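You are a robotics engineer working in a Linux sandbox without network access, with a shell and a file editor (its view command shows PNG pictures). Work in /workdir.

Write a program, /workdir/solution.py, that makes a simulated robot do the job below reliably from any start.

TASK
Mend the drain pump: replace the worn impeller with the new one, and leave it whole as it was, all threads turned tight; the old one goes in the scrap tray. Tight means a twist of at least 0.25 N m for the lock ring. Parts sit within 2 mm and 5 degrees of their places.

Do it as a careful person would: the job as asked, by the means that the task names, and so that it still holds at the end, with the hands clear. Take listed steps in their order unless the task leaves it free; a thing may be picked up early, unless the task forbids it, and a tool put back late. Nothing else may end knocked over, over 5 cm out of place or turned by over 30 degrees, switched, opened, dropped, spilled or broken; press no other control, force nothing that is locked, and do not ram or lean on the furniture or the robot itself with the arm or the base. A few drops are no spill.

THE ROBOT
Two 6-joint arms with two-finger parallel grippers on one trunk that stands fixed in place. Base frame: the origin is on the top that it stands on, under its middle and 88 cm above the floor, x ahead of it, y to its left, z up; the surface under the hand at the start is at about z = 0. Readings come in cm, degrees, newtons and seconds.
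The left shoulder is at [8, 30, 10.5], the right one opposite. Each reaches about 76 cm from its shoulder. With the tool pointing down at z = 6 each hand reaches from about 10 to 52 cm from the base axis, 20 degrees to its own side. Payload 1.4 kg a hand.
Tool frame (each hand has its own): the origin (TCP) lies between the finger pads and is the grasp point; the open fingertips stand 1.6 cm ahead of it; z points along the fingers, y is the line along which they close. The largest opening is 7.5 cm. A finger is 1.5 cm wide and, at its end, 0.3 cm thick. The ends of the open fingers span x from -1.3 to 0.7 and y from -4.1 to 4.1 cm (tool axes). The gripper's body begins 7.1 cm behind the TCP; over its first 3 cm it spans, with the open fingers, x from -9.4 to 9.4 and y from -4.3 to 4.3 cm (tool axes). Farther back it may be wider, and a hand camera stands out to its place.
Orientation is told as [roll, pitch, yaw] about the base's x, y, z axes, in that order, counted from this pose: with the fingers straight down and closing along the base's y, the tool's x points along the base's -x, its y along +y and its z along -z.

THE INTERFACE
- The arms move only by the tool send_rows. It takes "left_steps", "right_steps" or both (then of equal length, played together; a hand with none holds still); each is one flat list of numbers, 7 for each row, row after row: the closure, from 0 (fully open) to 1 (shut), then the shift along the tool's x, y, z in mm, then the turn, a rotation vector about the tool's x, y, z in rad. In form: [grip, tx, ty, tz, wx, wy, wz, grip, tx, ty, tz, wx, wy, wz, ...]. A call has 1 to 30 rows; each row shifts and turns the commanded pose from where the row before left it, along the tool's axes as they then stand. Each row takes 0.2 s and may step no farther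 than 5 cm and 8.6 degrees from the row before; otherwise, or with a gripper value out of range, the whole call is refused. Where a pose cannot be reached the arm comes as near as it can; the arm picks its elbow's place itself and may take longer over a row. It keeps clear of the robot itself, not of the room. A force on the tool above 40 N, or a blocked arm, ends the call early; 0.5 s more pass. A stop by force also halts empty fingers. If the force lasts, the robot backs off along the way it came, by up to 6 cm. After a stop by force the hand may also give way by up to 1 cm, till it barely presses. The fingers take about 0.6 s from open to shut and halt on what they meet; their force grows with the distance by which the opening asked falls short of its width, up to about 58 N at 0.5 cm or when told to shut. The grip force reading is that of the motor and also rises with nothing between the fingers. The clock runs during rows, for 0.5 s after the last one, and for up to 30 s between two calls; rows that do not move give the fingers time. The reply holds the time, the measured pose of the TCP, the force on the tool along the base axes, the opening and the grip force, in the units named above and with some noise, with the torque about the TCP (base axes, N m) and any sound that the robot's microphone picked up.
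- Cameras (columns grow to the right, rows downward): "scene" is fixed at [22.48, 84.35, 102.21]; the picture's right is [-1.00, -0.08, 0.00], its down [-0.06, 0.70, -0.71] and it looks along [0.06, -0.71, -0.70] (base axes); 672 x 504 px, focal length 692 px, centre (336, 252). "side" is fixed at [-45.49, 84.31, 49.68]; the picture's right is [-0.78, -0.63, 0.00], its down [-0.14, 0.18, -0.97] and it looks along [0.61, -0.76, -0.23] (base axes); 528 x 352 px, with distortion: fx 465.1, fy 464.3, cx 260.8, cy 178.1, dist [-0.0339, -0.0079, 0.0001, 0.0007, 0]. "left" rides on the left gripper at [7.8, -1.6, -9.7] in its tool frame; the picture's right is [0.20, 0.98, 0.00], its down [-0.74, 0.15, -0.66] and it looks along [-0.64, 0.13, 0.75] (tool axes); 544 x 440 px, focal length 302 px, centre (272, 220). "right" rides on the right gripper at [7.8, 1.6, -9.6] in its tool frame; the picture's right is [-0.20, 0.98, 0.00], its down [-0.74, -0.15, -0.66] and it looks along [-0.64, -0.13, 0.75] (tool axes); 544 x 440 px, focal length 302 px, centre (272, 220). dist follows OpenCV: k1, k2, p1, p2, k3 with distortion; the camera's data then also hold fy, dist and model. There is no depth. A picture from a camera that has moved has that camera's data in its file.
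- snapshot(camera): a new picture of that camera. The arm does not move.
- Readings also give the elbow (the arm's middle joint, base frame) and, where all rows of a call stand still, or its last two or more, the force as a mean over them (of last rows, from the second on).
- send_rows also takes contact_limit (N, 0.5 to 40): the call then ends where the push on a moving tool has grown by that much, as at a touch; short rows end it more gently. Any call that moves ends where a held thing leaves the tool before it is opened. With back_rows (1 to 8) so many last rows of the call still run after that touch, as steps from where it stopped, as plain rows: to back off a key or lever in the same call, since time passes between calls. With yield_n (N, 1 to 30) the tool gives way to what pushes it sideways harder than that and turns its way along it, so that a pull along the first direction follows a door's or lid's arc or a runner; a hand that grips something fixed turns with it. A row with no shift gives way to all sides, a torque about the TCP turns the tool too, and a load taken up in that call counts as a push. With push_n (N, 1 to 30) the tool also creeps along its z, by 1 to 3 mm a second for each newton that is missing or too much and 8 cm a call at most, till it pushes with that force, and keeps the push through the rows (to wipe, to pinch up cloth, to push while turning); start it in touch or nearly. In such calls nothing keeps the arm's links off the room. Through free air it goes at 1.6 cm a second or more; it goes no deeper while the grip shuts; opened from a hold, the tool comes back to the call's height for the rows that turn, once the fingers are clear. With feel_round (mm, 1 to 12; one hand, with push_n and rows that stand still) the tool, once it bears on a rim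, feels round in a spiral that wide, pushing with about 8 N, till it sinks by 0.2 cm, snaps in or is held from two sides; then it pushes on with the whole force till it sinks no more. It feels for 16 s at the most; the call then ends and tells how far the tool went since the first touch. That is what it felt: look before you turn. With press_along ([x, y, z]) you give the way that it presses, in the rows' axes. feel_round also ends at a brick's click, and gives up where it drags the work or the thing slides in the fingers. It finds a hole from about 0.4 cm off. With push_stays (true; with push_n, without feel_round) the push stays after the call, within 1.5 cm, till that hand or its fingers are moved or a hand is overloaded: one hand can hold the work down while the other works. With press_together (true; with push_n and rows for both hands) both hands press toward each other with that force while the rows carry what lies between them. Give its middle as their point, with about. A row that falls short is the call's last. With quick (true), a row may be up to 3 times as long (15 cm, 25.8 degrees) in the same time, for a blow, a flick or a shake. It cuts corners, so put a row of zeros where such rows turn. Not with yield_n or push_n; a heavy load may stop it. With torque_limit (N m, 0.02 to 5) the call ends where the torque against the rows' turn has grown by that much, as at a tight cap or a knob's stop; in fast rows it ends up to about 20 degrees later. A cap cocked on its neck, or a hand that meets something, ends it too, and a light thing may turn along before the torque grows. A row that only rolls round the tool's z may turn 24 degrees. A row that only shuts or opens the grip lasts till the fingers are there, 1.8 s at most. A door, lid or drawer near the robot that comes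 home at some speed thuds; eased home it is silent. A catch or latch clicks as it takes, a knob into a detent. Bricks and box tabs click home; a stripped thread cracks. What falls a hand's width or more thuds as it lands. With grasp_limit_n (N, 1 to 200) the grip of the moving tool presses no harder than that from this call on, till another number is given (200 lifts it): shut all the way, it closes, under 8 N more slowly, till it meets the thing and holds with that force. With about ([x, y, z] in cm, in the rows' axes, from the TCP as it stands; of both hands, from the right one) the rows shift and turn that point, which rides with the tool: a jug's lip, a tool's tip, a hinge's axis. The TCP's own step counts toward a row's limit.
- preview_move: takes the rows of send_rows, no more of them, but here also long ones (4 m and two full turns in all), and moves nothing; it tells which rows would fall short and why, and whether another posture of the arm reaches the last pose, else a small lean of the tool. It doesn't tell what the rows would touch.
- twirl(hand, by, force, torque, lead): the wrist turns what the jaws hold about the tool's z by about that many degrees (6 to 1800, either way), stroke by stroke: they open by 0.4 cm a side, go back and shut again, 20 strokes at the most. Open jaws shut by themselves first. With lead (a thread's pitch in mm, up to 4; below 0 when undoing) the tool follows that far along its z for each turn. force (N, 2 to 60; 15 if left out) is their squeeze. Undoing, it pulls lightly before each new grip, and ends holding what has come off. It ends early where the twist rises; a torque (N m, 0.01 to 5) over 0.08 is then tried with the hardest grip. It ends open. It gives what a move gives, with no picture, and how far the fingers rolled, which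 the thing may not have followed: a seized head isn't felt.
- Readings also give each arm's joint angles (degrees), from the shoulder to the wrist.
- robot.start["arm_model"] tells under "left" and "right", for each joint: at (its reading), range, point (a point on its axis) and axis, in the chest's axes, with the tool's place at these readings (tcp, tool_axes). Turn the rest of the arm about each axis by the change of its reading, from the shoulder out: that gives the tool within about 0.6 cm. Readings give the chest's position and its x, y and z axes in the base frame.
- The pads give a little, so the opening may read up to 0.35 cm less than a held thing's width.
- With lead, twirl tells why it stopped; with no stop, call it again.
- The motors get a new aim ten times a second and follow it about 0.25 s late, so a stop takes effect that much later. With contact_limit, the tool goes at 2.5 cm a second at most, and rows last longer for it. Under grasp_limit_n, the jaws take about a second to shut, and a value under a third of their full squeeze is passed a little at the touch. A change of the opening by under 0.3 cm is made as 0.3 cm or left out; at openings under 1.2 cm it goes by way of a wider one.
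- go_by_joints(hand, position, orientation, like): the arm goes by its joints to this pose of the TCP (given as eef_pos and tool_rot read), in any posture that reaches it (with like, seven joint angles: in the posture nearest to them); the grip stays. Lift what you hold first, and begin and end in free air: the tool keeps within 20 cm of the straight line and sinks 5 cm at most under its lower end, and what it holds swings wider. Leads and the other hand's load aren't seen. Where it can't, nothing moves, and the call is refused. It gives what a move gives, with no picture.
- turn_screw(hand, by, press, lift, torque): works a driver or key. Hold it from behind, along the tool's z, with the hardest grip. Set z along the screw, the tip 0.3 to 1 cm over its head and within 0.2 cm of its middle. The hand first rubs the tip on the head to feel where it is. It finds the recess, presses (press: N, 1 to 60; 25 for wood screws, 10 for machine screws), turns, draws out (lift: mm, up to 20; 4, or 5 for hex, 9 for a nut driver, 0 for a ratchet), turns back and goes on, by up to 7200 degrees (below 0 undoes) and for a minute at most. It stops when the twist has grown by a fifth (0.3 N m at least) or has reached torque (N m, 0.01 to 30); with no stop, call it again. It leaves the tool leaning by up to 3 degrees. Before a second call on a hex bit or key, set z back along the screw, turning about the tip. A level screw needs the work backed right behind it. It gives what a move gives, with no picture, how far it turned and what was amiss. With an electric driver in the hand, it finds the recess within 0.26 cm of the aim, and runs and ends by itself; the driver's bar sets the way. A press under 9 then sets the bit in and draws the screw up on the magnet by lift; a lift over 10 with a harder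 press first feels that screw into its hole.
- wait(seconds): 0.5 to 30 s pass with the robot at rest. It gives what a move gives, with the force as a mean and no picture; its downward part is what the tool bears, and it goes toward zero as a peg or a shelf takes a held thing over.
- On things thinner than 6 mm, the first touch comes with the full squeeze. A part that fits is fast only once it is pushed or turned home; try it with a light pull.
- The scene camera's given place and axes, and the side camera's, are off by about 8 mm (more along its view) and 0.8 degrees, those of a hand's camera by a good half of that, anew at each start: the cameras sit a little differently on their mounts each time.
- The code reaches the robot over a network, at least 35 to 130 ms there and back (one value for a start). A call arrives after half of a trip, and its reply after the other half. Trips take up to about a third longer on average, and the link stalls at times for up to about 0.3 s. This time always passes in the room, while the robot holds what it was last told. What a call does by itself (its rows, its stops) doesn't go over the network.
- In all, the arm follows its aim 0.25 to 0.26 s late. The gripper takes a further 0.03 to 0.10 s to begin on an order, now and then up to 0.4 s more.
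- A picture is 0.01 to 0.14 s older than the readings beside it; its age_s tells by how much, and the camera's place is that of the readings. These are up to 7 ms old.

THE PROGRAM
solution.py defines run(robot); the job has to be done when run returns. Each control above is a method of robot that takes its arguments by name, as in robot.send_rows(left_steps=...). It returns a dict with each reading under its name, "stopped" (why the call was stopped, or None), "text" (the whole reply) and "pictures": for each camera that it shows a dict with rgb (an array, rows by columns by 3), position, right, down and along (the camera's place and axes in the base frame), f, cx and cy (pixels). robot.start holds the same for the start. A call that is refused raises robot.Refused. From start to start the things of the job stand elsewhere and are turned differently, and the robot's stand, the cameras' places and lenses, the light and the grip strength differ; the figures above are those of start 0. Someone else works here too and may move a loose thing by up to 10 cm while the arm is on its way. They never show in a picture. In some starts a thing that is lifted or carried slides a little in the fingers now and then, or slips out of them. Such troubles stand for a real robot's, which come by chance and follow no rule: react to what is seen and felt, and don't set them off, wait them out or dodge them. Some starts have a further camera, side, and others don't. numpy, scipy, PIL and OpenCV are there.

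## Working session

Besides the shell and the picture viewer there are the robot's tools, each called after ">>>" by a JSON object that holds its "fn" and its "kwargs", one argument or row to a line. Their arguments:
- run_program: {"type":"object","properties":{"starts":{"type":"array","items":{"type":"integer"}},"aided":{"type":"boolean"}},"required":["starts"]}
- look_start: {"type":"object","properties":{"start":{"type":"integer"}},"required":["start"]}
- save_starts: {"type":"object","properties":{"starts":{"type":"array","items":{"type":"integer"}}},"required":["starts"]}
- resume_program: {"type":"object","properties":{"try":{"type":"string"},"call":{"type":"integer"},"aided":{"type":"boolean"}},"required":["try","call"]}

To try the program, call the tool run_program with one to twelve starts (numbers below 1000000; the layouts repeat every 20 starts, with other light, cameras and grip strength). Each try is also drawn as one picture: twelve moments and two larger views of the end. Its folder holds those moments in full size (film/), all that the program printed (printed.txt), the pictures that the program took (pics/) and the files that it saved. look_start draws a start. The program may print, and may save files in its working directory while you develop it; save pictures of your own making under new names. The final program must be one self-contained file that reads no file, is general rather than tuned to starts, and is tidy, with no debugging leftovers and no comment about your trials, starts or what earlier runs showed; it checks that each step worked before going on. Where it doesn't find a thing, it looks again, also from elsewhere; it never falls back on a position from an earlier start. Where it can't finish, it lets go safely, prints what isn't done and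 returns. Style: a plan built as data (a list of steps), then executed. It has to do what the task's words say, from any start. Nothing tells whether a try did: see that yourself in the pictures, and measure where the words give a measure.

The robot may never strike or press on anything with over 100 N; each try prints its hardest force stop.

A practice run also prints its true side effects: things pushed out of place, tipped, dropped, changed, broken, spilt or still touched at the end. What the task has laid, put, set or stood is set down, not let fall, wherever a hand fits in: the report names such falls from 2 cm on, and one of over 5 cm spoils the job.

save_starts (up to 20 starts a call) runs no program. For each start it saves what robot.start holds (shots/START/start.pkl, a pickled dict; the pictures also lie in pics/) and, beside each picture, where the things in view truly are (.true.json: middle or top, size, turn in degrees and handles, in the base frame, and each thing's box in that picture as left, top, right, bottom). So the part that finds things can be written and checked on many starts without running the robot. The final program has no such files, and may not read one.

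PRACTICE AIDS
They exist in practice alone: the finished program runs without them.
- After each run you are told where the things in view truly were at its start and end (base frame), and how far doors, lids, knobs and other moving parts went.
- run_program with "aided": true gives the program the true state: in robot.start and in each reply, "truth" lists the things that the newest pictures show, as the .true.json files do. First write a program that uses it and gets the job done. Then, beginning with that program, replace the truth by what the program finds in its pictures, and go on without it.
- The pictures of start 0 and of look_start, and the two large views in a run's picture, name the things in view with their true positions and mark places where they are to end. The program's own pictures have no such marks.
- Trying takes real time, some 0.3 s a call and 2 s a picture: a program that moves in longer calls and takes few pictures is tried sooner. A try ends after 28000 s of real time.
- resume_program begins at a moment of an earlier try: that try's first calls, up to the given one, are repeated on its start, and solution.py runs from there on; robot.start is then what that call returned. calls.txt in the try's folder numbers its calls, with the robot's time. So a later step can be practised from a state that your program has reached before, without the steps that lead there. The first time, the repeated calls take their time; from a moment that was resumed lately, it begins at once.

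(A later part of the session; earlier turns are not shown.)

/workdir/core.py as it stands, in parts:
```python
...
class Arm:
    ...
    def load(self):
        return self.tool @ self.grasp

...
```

```bash
cd /workdir; sed -n 520,1033p core.py
```

```text
        self.follow([self.angles], rest=0)

    def grip(self, opening, squeeze=None):
        self.opening, self.squeeze = opening, squeeze or self.squeeze
        self.send([np.zeros(6)] * 3)

    def look(self):
        return View(self.robot.snapshot(camera=self.side)["pictures"][self.side])

    def blinkers(self):
        """What the gripper hides from its camera."""
        return placed(fingers(self.gap), self.mount, measured=False)

    def calibrate(self, view):
        """Finds from the open fingers how the camera sits on the hand."""
        offsets = grid(*[np.linspace(-1.4, 1.4, 29)] * 2, [0])
        start, _ = view.scan(fingers(self.gap), self.mount, offsets)
        fit = view.fit(fingers(self.gap), start, [0.3, 0.3, 0.4, 0.25, 0.25, 0.25], pivot=1.0, reach=12)
        fit = view.fit(fingers(self.gap), fit.pose, [0.3, 0.3, 0.4, 0.1, 0.1, 0.1], pivot=1.0, reach=5)
        self.calibrated = fit.share > 0.5
        if self.calibrated:
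            self.mount = fit.pose


# ---------------------------------------------------------------- the job

TRIES = 3
PINCH_DEPTH = 0.9
FIRM_TWIST = 0.5  # N m as read, of which the wrist's friction is about 0.12
STROKE = (35.0, 145.0)  # headings of the hand, from the pump's x axis, between which the fingers miss the spout
STROKE_RISE = PITCH * (STROKE[1] - STROKE[0]) / 360


def holding(part, tilt):
    """The tool's pose in the frame of a part that it holds, leaning back by `tilt`."""
    return shift(z=part.pinch) @ turn(y=-tilt) @ DOWN @ shift(z=-PINCH_DEPTH)


def hand_points(gap):
    """Points on the fingers, the gripper, the wrist and the camera, in the tool frame."""
    share = np.linspace(0, 1, 4)[:, None, None]
    points = [(p.points[:4] + share * (p.points[4:] - p.points[:4])).reshape(-1, 3) for p in fingers(gap)[:4]]
    side = max(4.5, gap / 2 + 2.7)
    for low, high in (((-9.4, -side, -10), (0.8, side, -5.5)), ((-15.5, -3.5, -21), (-1, 3.5, -13)),
                      ((7, -3, -12), (10.5, 3, -8.5))):
        points.append(grid(*[np.linspace(a, b, 7) for a, b in zip(low, high)]))
    return np.vstack(points)


class Job:
    """What is known of the scene, and the steps of the work. Each step can be taken up again where it failed."""

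    def __init__(self, robot):
        self.right, self.left = Arm(robot, "right"), Arm(robot, "left")
        self.pump = self.tray = self.tight_height = None
        self.stack = {part: part.seat for part in (WORN, TRAP, COVER, RING)}  # what is on the pump, and how high
        self.places = {}  # what stands about, and where

    # ---- keeping clear

    def room(self, points, but=None):
        """The least distance from the points to the things that stand about and to the bounds of the board."""
        boxes = [(self.pump, low, high) for low, high in PUMP_BOXES]
        boxes += [(shift(*arm.base), (-5.5, -5.5, 0), (5.5, 5.5, 25)) for arm in (self.right, self.left)]
        if self.tray is not None and but is not WORN:
            boxes.append((self.tray, (-4.25, -5.5, 0), (4.25, 5.5, 2.2)))
        boxes += [(place, (-p.radius, -p.radius, 0), (p.radius, p.radius, p.height))
                  for p, place in self.places.items() if p is not but]
        x, y, z = carry(inv(self.pump), points).T
        distances = [(BOARD_X[1] + 2.5 + 0.45 * z - x).min(), (BOARD_Y[1] + 2 - abs(y)).min()]
        for frame, low, high in boxes:
            local = carry(inv(frame), points)
            distances.append(norm(local - np.clip(local, low, high), axis=1).min())
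        return min(distances)

    def travel(self, arm, goal):
        """Goes up, across and down to a pose, high enough for the hand and its load to pass over the pump."""
        other = self.left if arm is self.right else self.right
        arm.resting = True
        if not other.resting:
            self.withdraw(other)
        arm.resting = False
        top = max([RIM] + [height + part.height for part, height in self.stack.items()])
        height = top + 1.5 + (arm.grasp[2, 3] + 0.3 if arm.held else 1.8)
        if arm.go(arm.aloft(arm.tool, height), arm.aloft(goal, height), goal, rest=3):
            raise Trouble(f"the {arm.side} arm was stopped on its way")

    def withdraw(self, arm):
        self.travel(arm, arm.lookout(18, 15))
        arm.resting = True

    def best_place(self, arm, part, positions, least):
        """Of the positions for a part, the one that suits the hand best, turned as the hand should come to it."""
        hold, rim = self.hold(arm, part), lathe((part.radius, 0.5))
        hand, rated = carry(hold, hand_points(part.opening)), []
        for position in positions:
            free = min(self.room(position + rim, but=part), 2.5)
            for swing in (0, -30, 30, -60, 60) if free > least else ():
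                place = standing(position, arm.heading(position) + swing)
                room = min(free, self.room(carry(place, hand), but=part))
                if room > least:
                    way = norm(position - self.pump[:3, 3]) + norm(position[:2] - arm.base)
                    rated.append((room - way / 25 - abs(swing) / 100, place))
        for _, place in sorted(rated, key=lambda pair: -pair[0]):
            if arm.reaches(place @ hold):
                return place
        return None

    def parking_spot(self, arm, part):
        spots = grid(np.arange(BOARD_X[0] + 3.5, BOARD_X[1] - 3), np.arange(-24, 25), [BOARD_TOP])
        place = self.best_place(arm, part, carry(self.pump, spots), least=0.8)
        if place is None:
            raise Trouble(f"there is no room for the {part.name}")
        return place

    def over_pump(self, arm, height):
        return standing((*self.pump[:2, 3], height), arm.heading(self.pump[:3, 3]))

    def hold(self, arm, part):
        """How the hand takes a part: leaning back no more than it must to lift the part over the pump."""
        for tilt in np.arange(10.0, 46.0, 2.5):
            if arm.reaches(self.over_pump(arm, part.entry + 2.2) @ holding(part, tilt)):
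                return holding(part, tilt)
        raise Trouble(f"the {arm.side} hand does not reach over the pump")

    # ---- looking

    def pump_pieces(self):
        if not self.stack:
            return PUMP
        part, height = list(self.stack.items())[-1]
        pieces = PUMP + placed(part.pieces, shift(z=height), measured=part in (TRAP, COVER) or height == RING.seat)
        return pieces + placed(TUBE_ABOVE_RING, shift(z=COVER.seat)) if part is RING else pieces

    def survey(self, arm, heading, tilt):
        """A picture of the table from one of the hand's lookouts."""
        arm.opening = FULL_GAP
        self.travel(arm, arm.lookout(heading, tilt))
        view = arm.look()
        if not arm.calibrated:
            arm.calibrate(view)
        return view

    def sight_pump(self, arm, view=None):
        """Measures from the pump's outline where the hand truly is."""
        view, pieces, before = view or arm.look(), self.pump_pieces(), arm.blinkers()
        if arm.held:
            before = placed(arm.held.pieces, arm.mount @ arm.grasp, measured=False) + before
        fit = Fit(None, 0, 0)
        if arm.bias.any():
            fit = view.fit(pieces, arm.eye @ self.pump, [0.4, 0.4, 0.4, 0.7, 0.7, 0.7], pivot=11, before=before)
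        if fit.share < 0.65:
            fit = max(fit, *view.search(pieces, arm.eye, [self.pump], [1, 1, 1, 3, 3, 3], span=3.0, pivot=11,
                                        before=before), key=lambda f: f.support)
        if fit.share < 0.4 or fit.support < 50:
            raise Trouble("the pump is not where it was")
        arm.correct(self.pump @ inv(fit.pose) @ arm.mount)
        return view

    def sight_load(self, arm, view):
        """Measures how the held part sits between the fingers."""
        part, before = arm.held, arm.blinkers()
        fit = view.fit(part.pieces, arm.mount @ arm.grasp, [0.2, 0.03, 0.2, 0.7, 1.5, 0.01], part.pinch, before=before)
        if fit.share < 0.55:
            slid = [arm.grasp @ shift(x, 0, z + part.pinch) @ turn(y=lean) @ shift(z=-part.pinch)
                    for x, z, lean in grid((-0.4, 0, 0.4), (-0.6, 0, 0.4), (-20, -10, 0, 10, 20))]
            fit = max(fit, *view.search(part.pieces, arm.mount, slid, [0.3, 0.03, 0.3, 0.7, 6, 0.01], span=0.05,
                                        pivot=part.pinch, before=before, tries=5), key=lambda f: f.support * f.share)
        if fit.share > 0.45:
            arm.grasp = inv(arm.mount) @ fit.pose
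        return fit

    def sight_seated(self, arm, part, view):
        """The pose of a part that is on the pump, or None."""
        pieces, before = part.pieces, arm.blinkers()
        if part in (WORN, NEW):
            pieces = pieces[1:]
        if part is RING:
            before = placed(TUBE_ABOVE_RING, arm.eye @ lifted(self.pump, COVER.seat), measured=False) + before
        fits = [view.fit(pieces, arm.eye @ lifted(self.pump, height), [0.07, 0.07, 0.5, 2, 2, 0.01],
                         pivot=part.height / 2, before=before)
                for height in np.arange(part.seat, part.seat + 2.2, 0.5)]
        fit = max(fits, key=lambda f: f.support)
        return inv(arm.eye) @ fit.pose if fit.share > 0.4 else None

    def sight_loose(self, arm, part, view, guesses):
        """The pose of a part that stands near one of the guesses, or None."""
        fit = view.search(part.pieces, arm.eye, guesses, [1, 1, 0.4, 1.5, 1.5, 0.01], pivot=part.pinch,
                          before=arm.blinkers())[0]
        place = inv(arm.eye) @ fit.pose
        return place if fit.share > 0.5 and fit.support > 14 and abs(place[2, 3] - guesses[0][2, 3]) < 2 else None

    def board_grid(self):
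        spots = grid(np.arange(BOARD_X[0] + 1, BOARD_X[1] + 2, 5), np.arange(BOARD_Y[0], BOARD_Y[1] + 1, 5))
        return [self.pump @ shift(x, y, BOARD_TOP) for x, y in spots]

    def find_pump(self):
        arm = self.right
        top = placed(RING.pieces, shift(z=RING.seat)) + placed(TUBE_ABOVE_RING, shift(z=COVER.seat))
        spots = [shift(x, y) for x, y in grid(np.arange(17, 48, 5), np.arange(-30, 16, 5))]
        for heading in (48, 25, 65):
            view = self.survey(arm, heading, 22)
            fit = view.search(top, arm.eye, spots, [2, 2, 1, 3, 3, 0.01], pivot=12, before=arm.blinkers())[0]
            x, y, _ = carry(inv(arm.eye) @ fit.pose, [0, 0, 12])
            turns = [standing((x, y, 0), yaw) for yaw in range(0, 360, 10)]
            fit = view.search(self.pump_pieces(), arm.eye, turns, [1.5, 1.5, 1.5, 4, 4, 6], span=1.5, pivot=8,
                              before=arm.blinkers(), tries=5)[0]
            if arm.calibrated and fit.share > 0.55 and fit.support > 120:
                seen = inv(arm.eye) @ fit.pose
                x, y, _ = carry(seen, [0, 0, 12])
                self.pump = standing((x, y, 0), math.degrees(math.atan2(seen[1, 0], seen[0, 0])))
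                arm.correct(self.pump @ inv(fit.pose) @ arm.mount)
                return
        raise Trouble("the pump was not found")

    def aim_left_hand(self):
        """Lets the left hand, too, measure itself against the pump."""
        arm = self.left
        for heading in (-arm.heading(self.pump[:3, 3]), 40, 70):
            view = self.survey(arm, heading, 25)
            if arm.calibrated:
                self.sight_pump(arm, view)
                return
        raise Trouble("the left camera does not show the fingers")

    def find_tray(self):
        arm = self.right
        for heading in (15, 35, 55):
            view = self.survey(arm, heading, 15)
            guesses = [spot @ turn(z=yaw) for spot in self.board_grid() for yaw in (-60, -30, 0, 30, 60, 90)]
            fit = view.search(TRAY, arm.eye, guesses, [2, 2, 0.3, 0.7, 0.7, 15], before=arm.blinkers())[0]
            if fit.share > 0.55 and fit.support > 50:
                self.tray = inv(arm.eye) @ fit.pose
                return
        raise Trouble("the scrap tray was not found")

    def arms_for(self, part):
        return (self.left, self.right) if part is NEW else (self.right, self.left)

    def find(self, part):
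        """Looks for a part that should stand about, from one lookout after another."""
        for arm in self.arms_for(part):
            for heading, tilt in ((35, 15), (60, 15), (15, 15), (30, 0), (65, 0)):
                place = self.sight_loose(arm, part, self.survey(arm, heading, tilt), self.board_grid())
                if place is not None:
                    self.places[part] = place
                    return
        raise Trouble(f"the {part.name} was not found")

    # ---- handling

    def close_on(self, arm, part, hold, locate):
        """Brings the open fingers round a part, looking again at each stage, and takes it."""
        for above in (1.9, 0.6, 0.0, 0.0, 0.0, None):
            place = locate()
            miss = (inv(place @ hold) @ arm.tool)[:3, 3]
            if np.all(abs(miss) < [0.17, 0.12, 0.17]) or above is None:
                break
            arm.go(lifted(place @ hold, above), pace=1.0)
        if norm(miss) > 0.5:
            raise Trouble(f"the hand does not get to the {part.name}")
        arm.relax()
        arm.grip(0.0, squeeze=30)
        if abs(arm.gap - part.width) > 0.4:
            arm.grip(part.opening)
            raise Trouble(f"the fingers missed the {part.name}")
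        self.stack.pop(part, None)
        self.places.pop(part, None)
        arm.held, arm.grasp = part, inv(arm.tool) @ place

    def let_go(self, arm, rise):
        part, arm.held = arm.held, None
        arm.relax()
        arm.grip(part.opening)
        arm.go(arm.aloft(arm.tool, arm.tool[2, 3] + rise), pace=1.5)

    def lift_off(self, arm, part):
        """Takes the topmost part from the pump and holds it above it."""
        place, hold = self.over_pump(arm, self.stack[part]), self.hold(arm, part)
        arm.opening = part.opening
        self.travel(arm, lifted(place @ hold, part.entry + 2.0 - place[2, 3]))

        def locate():
            self.sight_pump(arm)
            return place

        self.close_on(arm, part, hold, locate)
        arm.bring(self.over_pump(arm, part.entry + 1.5), pace=0.6)
        self.sight_load(arm, arm.look())

    def pick_up(self, part):
        """Takes a part from where it stands with a hand that has room there, and returns that arm."""
        if part not in self.places:
            self.find(part)
        for arm in self.arms_for(part):
            place = self.best_place(arm, part, [self.places[part][:3, 3]], least=0.0)
            if place is not None:
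                break
        else:
            raise Trouble(f"no hand gets at the {part.name}")
        hold = self.hold(arm, part)

        def locate():
            seen = self.sight_loose(arm, part, arm.look(), [self.places.pop(part)])
            if seen is None:
                raise Trouble(f"the {part.name} is not where it was")
            self.places[part] = pose(place[:3, :3], seen[:3, 3])
            return self.places[part]

        arm.opening = max(part.opening, 4.0)
        self.travel(arm, lifted(place @ hold, 5.0))
        self.close_on(arm, part, hold, locate)
        arm.bring(lifted(arm.load, 1.0), pace=0.5, rest=0)
        return arm

    def take(self, part):
        """Gets a part into a hand, from wherever it is, and returns that arm."""
        if part in self.stack:
            self.lift_off(self.right, part)
        for arm in (self.right, self.left):
            if arm.held is part:
                return arm
        return self.pick_up(part)

    def set_down(self, arm, place):
        """Carries the held part to a place, feels it down and sees that it stands."""
        part = arm.held
        self.travel(arm, lifted(place, 1.5) @ inv(arm.grasp))
        self.sight_load(arm, arm.look())
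        arm.bring(lifted(place, 0.2), pace=0.5)
        for _ in range(5):
            height = arm.load[2, 3]
            arm.bring(lifted(place, height - place[2, 3] - 0.5), pace=0.25, touching=True)
            if height - arm.load[2, 3] < 0.15:
                break
        if abs(arm.load[2, 3] - place[2, 3]) > 0.9:
            raise Trouble(f"the {part.name} does not come down to its place")
        place = pose(place[:3, :3], arm.load[:3, 3])
        self.let_go(arm, 3.5)
        seen = self.sight_loose(arm, part, arm.look(), [place])
        if seen is None:
            raise Trouble(f"the {part.name} does not stand where it was put")
        self.places[part] = seen

    def press_home(self, arm):
        """Pushes the held impeller down its shaft, harder and harder, till it snaps on."""
        arm.grip(0.0, squeeze=200)
        angles = arm.angles
        for force in (7, 12, 16, 20, 24, 28, 32):
            arm.bear_down(angles, force)
            snapped = "snap" in arm.text
            if snapped:
                break
        arm.bear_down(angles, 2)
        return snapped

    def lower_onto_pump(self, arm):
        """Centres the held part over the pump by sight, lowers it to its seat and lets go."""
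        part = arm.held
        seat = part.seat + THREAD * (part is RING)
        self.travel(arm, self.over_pump(arm, part.entry + 2.0) @ inv(arm.grasp))
        self.sight_load(arm, self.sight_pump(arm))
        for above in (1.3, 0.8, 0.5, 0.4, 0.35, 0.3, 0.25):
            arm.bring(self.over_pump(arm, part.entry + above), rest=3)
            self.sight_load(arm, self.sight_pump(arm))
            if above < 0.8 and norm(arm.load[:2, 3] - self.pump[:2, 3]) < 0.08:
                break
        arm.bring(self.over_pump(arm, seat - 0.15), pace=0.25, rest=3, touching=True)
        snapped = "snap" in arm.text
        self.sight_pump(arm)
        if arm.load[2, 3] > seat + 0.5 or part is NEW and not (snapped or self.press_home(arm)):
            arm.bring(self.over_pump(arm, part.entry + 1.5), pace=0.6)
            raise Trouble(f"the {part.name} does not go home")
        self.let_go(arm, part.entry + 2.0 - seat)
        self.stack[part] = seat
        seen = self.sight_seated(arm, part, self.sight_pump(arm))
        if seen is None or abs(seen[2, 3] - seat) > 0.3 or slant(seen) > 4:
            raise Trouble(f"the {part.name} does not sit right")

    # ---- the lock ring

    def ring_pose(self, heading):
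        return self.pump @ shift(z=self.stack[RING]) @ turn(z=heading) @ holding(RING, 0.0)

    def swing(self, end, **options):
        """Turns the right hand round the pump's axis."""
        x, y, _ = (inv(self.pump) @ self.right.tool @ DOWN)[:3, 0]
        start = math.degrees(math.atan2(y, x))
        headings = np.linspace(start, end, math.ceil(abs(end - start) / 5) + 1)[1:]
        return self.right.go(*map(self.ring_pose, headings), spin=6.0, **options)

    def round_ring(self):
        """Brings the open fingers down round the ring."""
        arm = self.right
        arm.opening = FULL_GAP
        self.travel(arm, self.over_pump(arm, RING.entry + 2.0) @ self.hold(arm, RING))
        for above, tilt in ((2.5, 8.0), (0.0, 0.0)):
            self.sight_pump(arm)
            arm.go(self.over_pump(arm, self.stack[RING] + above) @ holding(RING, tilt), pace=1.2)
        self.sight_pump(arm)

    def ring_height(self):
        seen = self.sight_seated(self.right, RING, self.sight_pump(self.right))
        if seen is None:
            raise Trouble("the lock ring is not on the pump")
        return seen[2, 3]

    def grip_ring(self, heading):
        arm = self.right
        arm.go(self.ring_pose(heading))
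        arm.relax()
        arm.grip(0.0, squeeze=45)
        if abs(arm.gap - RING.width) > 0.4:
            arm.grip(FULL_GAP)
            raise Trouble("the fingers missed the lock ring")

    def open_round_ring(self):
        self.right.relax()
        self.right.grip(FULL_GAP)

    def wind_tight(self):
        """Turns the gripped ring on in small steps and tells whether the twist stays well above what is asked."""
        arm, firm = self.right, 0
        aim = arm.angles.copy()
        for _ in range(12):
            aim[5] += 1.2 * (arm.torque[2] < FIRM_TWIST)
            arm.follow([aim], rest=3, touching=True)
            firm = firm + 1 if arm.torque[2] > FIRM_TWIST else 0
            if firm == 2:
                return True
        return False

    # ---- the steps

    def undo_ring(self):
        start, end = STROKE
        self.round_ring()
        for _ in range(12):
            self.swing(start)
            height = self.ring_height()
            self.tight_height = self.tight_height or height
            if height - self.tight_height > THREAD - 0.17 and self.stack[RING] == RING.seat + THREAD:
                return
            self.grip_ring(start)
            self.swing(end, touching=True)
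            self.open_round_ring()
            self.stack[RING] = min(self.stack[RING] + STROKE_RISE, RING.seat + THREAD)
        raise Trouble("the lock ring does not come loose")

    def tighten_ring(self):
        end, start = STROKE
        self.round_ring()
        for _ in range(12):
            self.swing(start)
            self.ring_height()
            self.grip_ring(start)
            tight = self.swing(end, touching=True, torque_limit=0.25) and self.wind_tight()
            self.open_round_ring()
            self.stack[RING] = max(self.stack[RING] - STROKE_RISE, RING.seat)
            if tight:
                if abs(self.ring_height() - self.tight_height) > 0.15:
                    raise Trouble("the lock ring binds before it is down")
                return
        raise Trouble("the lock ring does not get tight")

    def set_aside(self, part):
        if part in self.stack or self.right.held is part:
            place = self.parking_spot(self.right, part)
            self.set_down(self.take(part), place)
        else:
            self.find(part)

    def scrap(self, part):
        if self.right.held is not part:
            self.find_tray()
        arm, position = self.take(part), carry(self.tray, [0, 0, TRAY_FLOOR])
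        self.set_down(arm, standing(position, arm.heading(position)))

    def put_on(self, part):
        self.lower_onto_pump(self.take(part))

    def clear_hands(self):
        for arm in (self.right, self.left):
            if not arm.resting:
                self.withdraw(arm)

    def attempt(self, step, *arguments):
        """Does a step, taking it up again a few times if it runs into trouble."""
        for left in reversed(range(TRIES)):
            try:
                return step(self, *arguments)
            except Trouble as trouble:
                print(f"  {trouble}")
                if not left:
                    raise


PLAN = [
    ("find the pump", Job.find_pump),
    ("find the scrap tray", Job.find_tray),
    ("measure the left hand against the pump", Job.aim_left_hand),
    ("find the new impeller", Job.find, NEW),
    ("undo the lock ring", Job.undo_ring),
    ("set the lock ring aside", Job.set_aside, RING),
    ("set the inlet cover aside", Job.set_aside, COVER),
    ("set the coin trap aside", Job.set_aside, TRAP),
    ("put the worn impeller in the scrap tray", Job.scrap, WORN),
    ("fit the new impeller", Job.put_on, NEW),
    ("fit the coin trap", Job.put_on, TRAP),
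    ("fit the inlet cover", Job.put_on, COVER),
    ("put the lock ring on", Job.put_on, RING),
    ("turn the lock ring tight", Job.tighten_ring),
    ("clear the hands", Job.clear_hands),
]
```

```bash
cd /workdir; for s in 0 5 8 14; do echo "=== $s"; grep -n -E '^!!|^==' runs/026_start$s/log.txt | cut -c1-100; grep -E 'out of reach' runs/026_start$s/log.txt | head -2 | cut -c1-700; done
```

```text
=== 0
1:== 0 find the pump 0s [ 0.   -0.15  0.   -0.15  0.    0.    0.3   1.05  0.95  0.85  0.6   0.7 ]
4:== 1 find the scrap tray 5s [ 0.21  0.27 -0.25  0.08  0.27  0.13  0.35  0.95  0.89  0.79  0.67  0.
8:== 2 measure the left hand against the pump 10s [ 0.23 -0.08 -0.25  0.02  0.27  0.13  0.35  0.7   
13:== 3 find the new impeller 16s [ 0.12 -0.05 -0.25  0.02  0.17  0.    0.27  0.68  0.89  0.81  0.64
17:== 4 undo the lock ring 19s [ 0.12 -0.05 -0.25  0.02  0.17  0.    0.27  0.68  0.89  0.81  0.64  0
102:== 5 set the lock ring aside 309s [ 0.01  0.17 -0.24 -0.06  0.2   0.03  0.36  0.81  0.96  0.75  
131:== 6 set the inlet cover aside 360s [ 0.03  0.04 -0.32 -0.04 -0.04  0.    0.35  0.92  0.95  0.8 
150:!!   the right arm was stopped on its way
152:!!   the right arm was stopped on its way
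154:!!   the right arm was stopped on its way
#108 t197 r set_down/travel/go n15 p[24.16, 4.92, 11.45] F[1.3, 3.7, 1.7] T[-0.08, 0.1, -0.06] g3.1/26.4 C[25.1, 2.7, 9.7]y-69t2 right hand out of reach, approached as far as the arm can: row 10 (row 10: the arm would meet the other arm; short by 1.8 cm and 0.0 degrees) | the right forearm leant on something, up to 7 N
#109 t200 r set_down/travel/go n12 p[24.36, 4.87, 10.04] F[0.8, 3.9, 1.1] T[-0.05, 0.07, -0.04] g3.1/26.3 C[25.2, 2.7, 8.2]y-68t2 right hand out of reach, approached as far as the arm can: row 7 (row 7: the arm would meet the other arm; short by 1.1 cm and 0.0 degrees)
=== 5
1:== 0 find the pump 0s [ 0.   -0.15  0.   -0.15  0.    0.    0.3   1.05  0.95  0.85  0.6   0.7 ]
4:== 1 find the scrap tray 6s [-0.05  0.29 -0.12 -0.08 -0.03 -0.22  0.29  0.94  0.92  0.83  0.59  0.
8:== 2 measure the left hand against the pump 10s [-0.11 -0.06 -0.09 -0.07 -0.04 -0.2   0.33  0.69  
13:== 3 find the new impeller 18s [-0.16  0.04 -0.09 -0.07 -0.04 -0.25  0.3   0.62  0.9   0.83  0.59
17:== 4 undo the lock ring 21s [-0.16  0.04 -0.09 -0.07 -0.04 -0.25  0.3   0.62  0.9   0.83  0.59  0
102:== 5 set the lock ring aside 295s [-0.07  0.16 -0.09  0.    0.06 -0.03  0.28  0.71  0.9   0.79  
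131:== 6 set the inlet cover aside 347s [ 0.09 -0.25 -0.07 -0.23  0.14  0.07  0.38  0.92  0.98  0.88
156:!!   the right arm was stopped on its way
158:!!   the right arm was stopped on its way
160:!!   the right arm was stopped on its way
#112 t196 r set_down/travel/go n15 p[24.62, 7.81, 13.19] F[0.8, 0.3, 0.0] T[-0.05, 0.02, -0.02] g3.09/29.6 C[24.4, 7.5, 12.0]y-70t2 right hand out of reach, approached as far as the arm can: row 9 (row 9: the arm would meet the other arm; short by 2.1 cm and 2.0 degrees)
#113 t199 r set_down/travel/go n11 p[25.24, 8.6, 13.85] F[0.5, 1.9, 0.7] T[-0.05, 0.05, 0.03] g3.08/28.7 C[24.9, 8.3, 12.6]y-72t5 right hand out of reach, approached as far as the arm can: row 5 (row 5: the arm would meet the other arm; short by 4.2 cm and 4.0 degrees)
=== 8
1:== 0 find the pump 0s [ 0.   -0.15  0.   -0.15  0.    0.    0.3   1.05  0.95  0.85  0.6   0.7 ]
4:== 1 find the scrap tray 5s [ 0.05  0.2   0.05 -0.18  0.07  0.03  0.31  0.96  0.96  0.86  0.62  0.
8:== 2 measure the left hand against the pump 10s [ 0.04 -0.02 -0.28 -0.18  0.07  0.03  0.32  0.8   
13:== 3 find the new impeller 16s [ 0.03  0.04 -0.28 -0.18  0.02  0.03  0.31  0.76  1.19  0.86  0.64
17:== 4 undo the lock ring 19s [ 0.03  0.04 -0.28 -0.18  0.02  0.03  0.31  0.76  1.19  0.86  0.64  0
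102:== 5 set the lock ring aside 288s [ 0.01  0.12 -0.22 -0.22  0.05  0.11  0.31  0.81  1.1   0.91  
137:== 6 set the inlet cover aside 343s [ 0.03 -0.1  -0.16 -0.06  0.1   0.05  0.32  0.88  1.04  0.85
156:!!   the right arm was stopped on its way
158:!!   the right arm was stopped on its way
160:!!   the right arm was stopped on its way
#112 t193 r set_down/travel/go n16 p[17.94, 7.64, 10.45] F[0.5, 2.4, 1.2] T[-0.04, 0.02, -0.02] g3.12/25.1 C[18.2, 7.1, 9.1]y-68t1 right hand out of reach, approached as far as the arm can: row 11 (row 11: the arm would meet the other arm; short by 2.7 cm and 2.0 degrees)
#113 t196 r set_down/travel/go n12 p[18.19, 7.79, 10.17] F[1.7, 4.2, 1.6] T[-0.05, 0.04, -0.01] g3.12/26.9 C[18.3, 7.3, 8.8]y-68t0 right hand out of reach, approached as far as the arm can: row 7 (row 7: the arm would meet the other arm; short by 2.7 cm and 2.0 degrees)
=== 14
1:== 0 find the pump 0s [ 0.   -0.15  0.   -0.15  0.    0.    0.3   1.05  0.95  0.85  0.6   0.7 ]
4:== 1 find the scrap tray 5s [ 0.2  -0.06  0.26 -0.37  0.42  0.26  0.35  1.03  1.01  0.9   0.7   0.
8:== 2 measure the left hand against the pump 10s [-0.15 -0.29  0.17 -0.37  0.23  0.26  0.6   0.86  
13:== 3 find the new impeller 17s [-0.34 -0.25  0.22 -0.36  0.13  0.26  0.47  0.83  1.04  0.91  0.74
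17:== 4 undo the lock ring 20s [-0.34 -0.25  0.22 -0.36  0.13  0.26  0.47  0.83  1.04  0.91  0.74  0
102:== 5 set the lock ring aside 298s [-0.05 -0.02 -0.2  -0.02  0.04  0.2   0.36  1.01  0.86  0.91  
137:== 6 set the inlet cover aside 355s [-0.02 -0.2  -0.14 -0.11  0.04  0.19  0.37  1.08  0.84  0.8 
166:== 7 set the coin trap aside 406s [ 0.04  0.05 -0.19 -0.02  0.04  0.19  0.33  1.    0.86  0.83  
185:!!   the right arm was stopped on its way
187:!!   the right arm was stopped on its way
189:!!   the right arm was stopped on its way
#133 t227 r set_down/travel/go n15 p[22.4, 8.16, 12.12] F[1.9, 4.2, 2.0] T[-0.05, -0.04, -0.06] g2.3/28.8 T[22.7, 7.4, 10.0]y-69t1 right hand out of reach, approached as far as the arm can: row 9 (row 9: the arm would meet the other arm; short by 0.8 cm and 0.0 degrees)
#134 t230 r set_down/travel/go n11 p[22.69, 7.7, 11.91] F[1.8, 4.9, 2.1] T[0.01, -0.01, -0.08] g2.3/28.9 T[22.8, 7.0, 9.8]y-68t0 right hand out of reach, approached as far as the arm can: row 5 (row 5: the arm would meet the other arm; short by 0.5 cm and 0.0 degrees)
```

```bash
cd /workdir; ls runs/026_start0 runs/026_start0/film
```

```text
runs/026_start0:
calls.txt
ck00_0.pkl
ck01_2.pkl
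ck02_4.pkl
ck03_7.pkl
ck04_9.pkl
ck05_74.pkl
ck06_95.pkl
film
film.png
fits
log.txt
pics
printed.txt
solution.py

runs/026_start0/film:
00_0s.png
01_15s.png
02_32s.png
03_47s.png
04_65s.png
05_82s.png
06_109s.png
07_126s.png
08_144s.png
09_160s.png
10_189s.png
11_204s.png
```

View /workdir/start0/pics/000_scene.png

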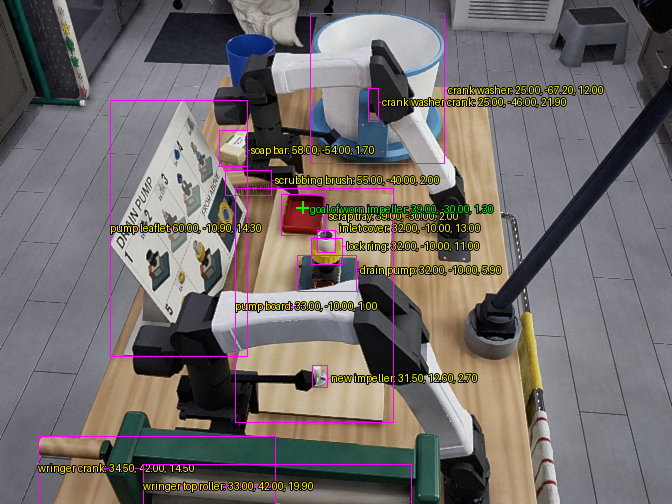

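```bash
cd /workdir; python3 - <<'E'
import json,glob,pickle
for s in range(20):
    T={}
    for f in glob.glob(f'shots/{s}/pics/*.true.json'):
        d=json.load(open(f))
        for t in (d if isinstance(d,list) else d.get('things',d)):
            T[t['name']]=t
    st=pickle.load(open(f'shots/{s}/start.pkl','rb'))
    if s==0:
        for k,t in T.items(): print(k,{a:b for a,b in t.items() if a not in('name','box')})
    print(s,'L',st['left_eef_pos'],'R',st['right_eef_pos'],'P',T['drain pump']['centre'][:2],'N',T['new impeller']['centre'][:2],[(k,t['centre']) for k,t in T.items() if k in('wringer','crank washer crank','wringer crank')])
E
```

```text
inlet cover {'centre': [32.0, -10.0, 13.0], 'size': [4.7, 4.7, 3.6], 'yaw': -90.0, 'tilt': 0, 'foot_top_z': [11.2, 14.8]}
new impeller {'centre': [31.5, 12.6, 2.7], 'size': [3.4, 3.4, 3.5], 'yaw': -76.0, 'tilt': 0, 'foot_top_z': [0.9, 4.4]}
lock ring {'centre': [32.0, -10.0, 11.0], 'size': [5.9, 5.9, 2.0], 'yaw': -90.0, 'tilt': 0, 'foot_top_z': [10.0, 12.0]}
scrap {'top': [39.0, -30.0, 1.3], 'size': [10.4, 7.9], 'yaw': -90.0}
scrap tray {'centre': [39.0, -30.0, 2.0], 'size': [11.0, 8.5, 2.2], 'yaw': -90.0, 'tilt': 0, 'foot_top_z': [0.9, 3.1]}
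wringer crank {'centre': [34.5, 42.0, 14.5], 'handles': [[59.5, 42.0, 24.0]], 'moves': 'turns', 'axis': [1.0, 0.0, 0.0], 'pivot': [33.0, 42.0, 14.0], 'now': 0.0, 'shut_open': [0.0, 360.0]}
wringer top roller {'centre': [33.0, 42.0, 19.9], 'moves': 'turns', 'axis': [1.0, 0.0, 0.0], 'pivot': [33.0, 42.0, 19.9], 'now': -0.0, 'shut_open': [0.0, 360.0]}
scrubbing brush {'centre': [55.0, -40.0, 2.0], 'size': [14.0, 5.0, 4.0], 'yaw': -165.0, 'tilt': 0, 'foot_top_z': [0.0, 4.0]}
drain pump {'centre': [32.0, -10.0, 5.9], 'size': [14.0, 11.0, 10.0], 'yaw': -90.0, 'tilt': 0, 'foot_top_z': [0.9, 10.9]}
pump board {'centre': [33.0, -10.0, 1.0], 'size': [60.0, 27.0, 1.9], 'yaw': -90.0, 'tilt': 0, 'foot_top_z': [0.0, 1.9]}
crank washer crank {'centre': [25.0, -46.0, 21.9], 'handles': [[25.0, -44.5, 23.0]], 'moves': 'turns', 'axis': [0.0, 1.0, 0.0], 'pivot': [25.0, -49.0, 16.0], 'now': -0.0, 'shut_open': [0.0, 360.0]}
pump leaflet {'centre': [60.0, -10.9, 14.3], 'size': [42.0, 14.5, 28.7], 'yaw': -91.0, 'tilt': 0, 'foot_top_z': [0.0, 28.7]}
soap bar {'centre': [58.0, -54.0, 1.7], 'size': [10.0, 6.0, 3.4], 'yaw': -110.0, 'tilt': 0, 'foot_top_z': [0.0, 3.4]}
crank washer {'centre': [25.0, -67.2, 12.0], 'size': [35.5, 34.0, 24.1], 'yaw': 90.0, 'tilt': 0, 'foot_top_z': [0.0, 24.1]}
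0 L [39.78, 29.38, 10.37] R [39.85, -29.3, 12.58] P [32.0, -10.0] N [31.5, 12.6] [('wringer crank', [34.5, 42.0, 14.5]), ('crank washer crank', [25.0, -46.0, 21.9])]
1 L [39.84, 29.32, 11.06] R [39.91, -29.35, 12.09] P [32.0, -10.0] N [34.3, 9.6] [('wringer crank', [34.5, 42.0, 14.5]), ('crank washer crank', [25.0, -46.0, 21.9])]
2 L [39.73, 29.31, 11.29] R [39.92, -29.41, 12.1] P [32.0, -5.0] N [33.3, 7.9] [('wringer crank', [34.5, 47.0, 14.5]), ('crank washer crank', [25.0, -41.0, 21.9])]
3 L [39.77, 29.28, 11.29] R [39.87, -29.36, 12.08] P [32.0, -5.0] N [30.3, 11.4] [('wringer crank', [34.5, 47.0, 14.5]), ('crank washer crank', [25.0, -41.0, 21.9])]
4 L [39.68, 29.28, 11.26] R [39.84, -29.29, 12.14] P [32.0, -5.0] N [28.7, 8.4] [('wringer crank', [34.5, 47.0, 14.5]), ('crank washer crank', [25.0, -41.0, 21.9])]
5 L [39.79, 29.31, 11.31] R [39.92, -29.43, 12.16] P [32.0, -5.0] N [30.3, 15.9] [('wringer crank', [34.5, 47.0, 14.5]), ('crank washer crank', [25.0, -41.0, 21.9])]
6 L [39.81, 29.22, 11.35] R [39.8, -29.25, 12.1] P [32.0, -10.0] N [30.4, 4.6] [('wringer crank', [34.5, 42.0, 14.5])]
7 L [39.83, 29.37, 11.25] R [39.89, -29.41, 12.1] P [32.0, -5.0] N [33.0, 18.1] [('wringer crank', [34.5, 47.0, 14.5]), ('crank washer crank', [25.0, -41.0, 21.9])]
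8 L [39.8, 29.24, 11.34] R [39.85, -29.35, 12.13] P [27.0, -5.0] N [29.1, 16.5] [('wringer crank', [29.5, 47.0, 14.5]), ('crank washer crank', [20.0, -41.0, 21.9])]
9 L [39.76, 29.36, 11.4] R [39.78, -29.42, 12.29] P [27.0, -5.0] N [26.8, 16.1] [('wringer crank', [29.5, 47.0, 14.5]), ('crank washer crank', [20.0, -41.0, 21.9])]
10 L [39.77, 29.29, 11.26] R [39.82, -29.39, 12.1] P [32.0, -5.0] N [28.5, 7.7] [('wringer crank', [34.5, 47.0, 14.5]), ('crank washer crank', [25.0, -41.0, 21.9])]
11 L [39.88, 29.37, 11.36] R [38.86, -21.97, 12.29] P [27.0, -5.0] N [27.9, 18.8] [('wringer crank', [29.5, 47.0, 14.5]), ('crank washer crank', [20.0, -41.0, 21.9])]
12 L [39.71, 29.3, 11.26] R [39.87, -29.34, 12.11] P [32.0, -5.0] N [32.2, 9.6] [('wringer crank', [34.5, 47.0, 14.5]), ('crank washer crank', [25.0, -41.0, 21.9])]
13 L [39.86, 29.35, 11.37] R [39.84, -29.36, 12.17] P [32.0, -5.0] N [28.9, 12.3] [('wringer crank', [34.5, 47.0, 14.5]), ('crank washer crank', [25.0, -41.0, 21.9])]
14 L [39.84, 29.28, 11.33] R [39.85, -29.27, 12.17] P [32.0, -5.0] N [33.1, 19.3] [('wringer crank', [34.5, 47.0, 14.5]), ('crank washer crank', [25.0, -41.0, 21.9])]
15 L [39.76, 29.37, 11.29] R [39.93, -29.35, 12.11] P [32.0, -5.0] N [33.8, 17.7] [('wringer crank', [34.5, 47.0, 14.5]), ('crank washer crank', [25.0, -41.0, 21.9])]
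16 L [39.78, 29.27, 11.27] R [39.83, -29.28, 12.13] P [32.0, -5.0] N [34.6, 13.4] [('wringer crank', [34.5, 47.0, 14.5]), ('crank washer crank', [25.0, -41.0, 21.9])]
17 L [39.79, 29.24, 11.37] R [39.84, -29.25, 12.21] P [32.0, -5.0] N [30.8, 16.3] [('wringer crank', [34.5, 47.0, 14.5]), ('crank washer crank', [25.0, -41.0, 21.9])]
18 L [39.71, 29.27, 11.34] R [39.83, -29.34, 12.17] P [32.0, -5.0] N [31.4, 12.2] [('wringer crank', [34.5, 47.0, 14.5]), ('crank washer crank', [25.0, -41.0, 21.9])]
19 L [39.85, 29.29, 11.24] R [39.82, -29.37, 12.11] P [32.0, -5.0] N [33.3, 16.6] [('wringer crank', [34.5, 47.0, 14.5]), ('crank washer crank', [25.0, -41.0, 21.9])]
```

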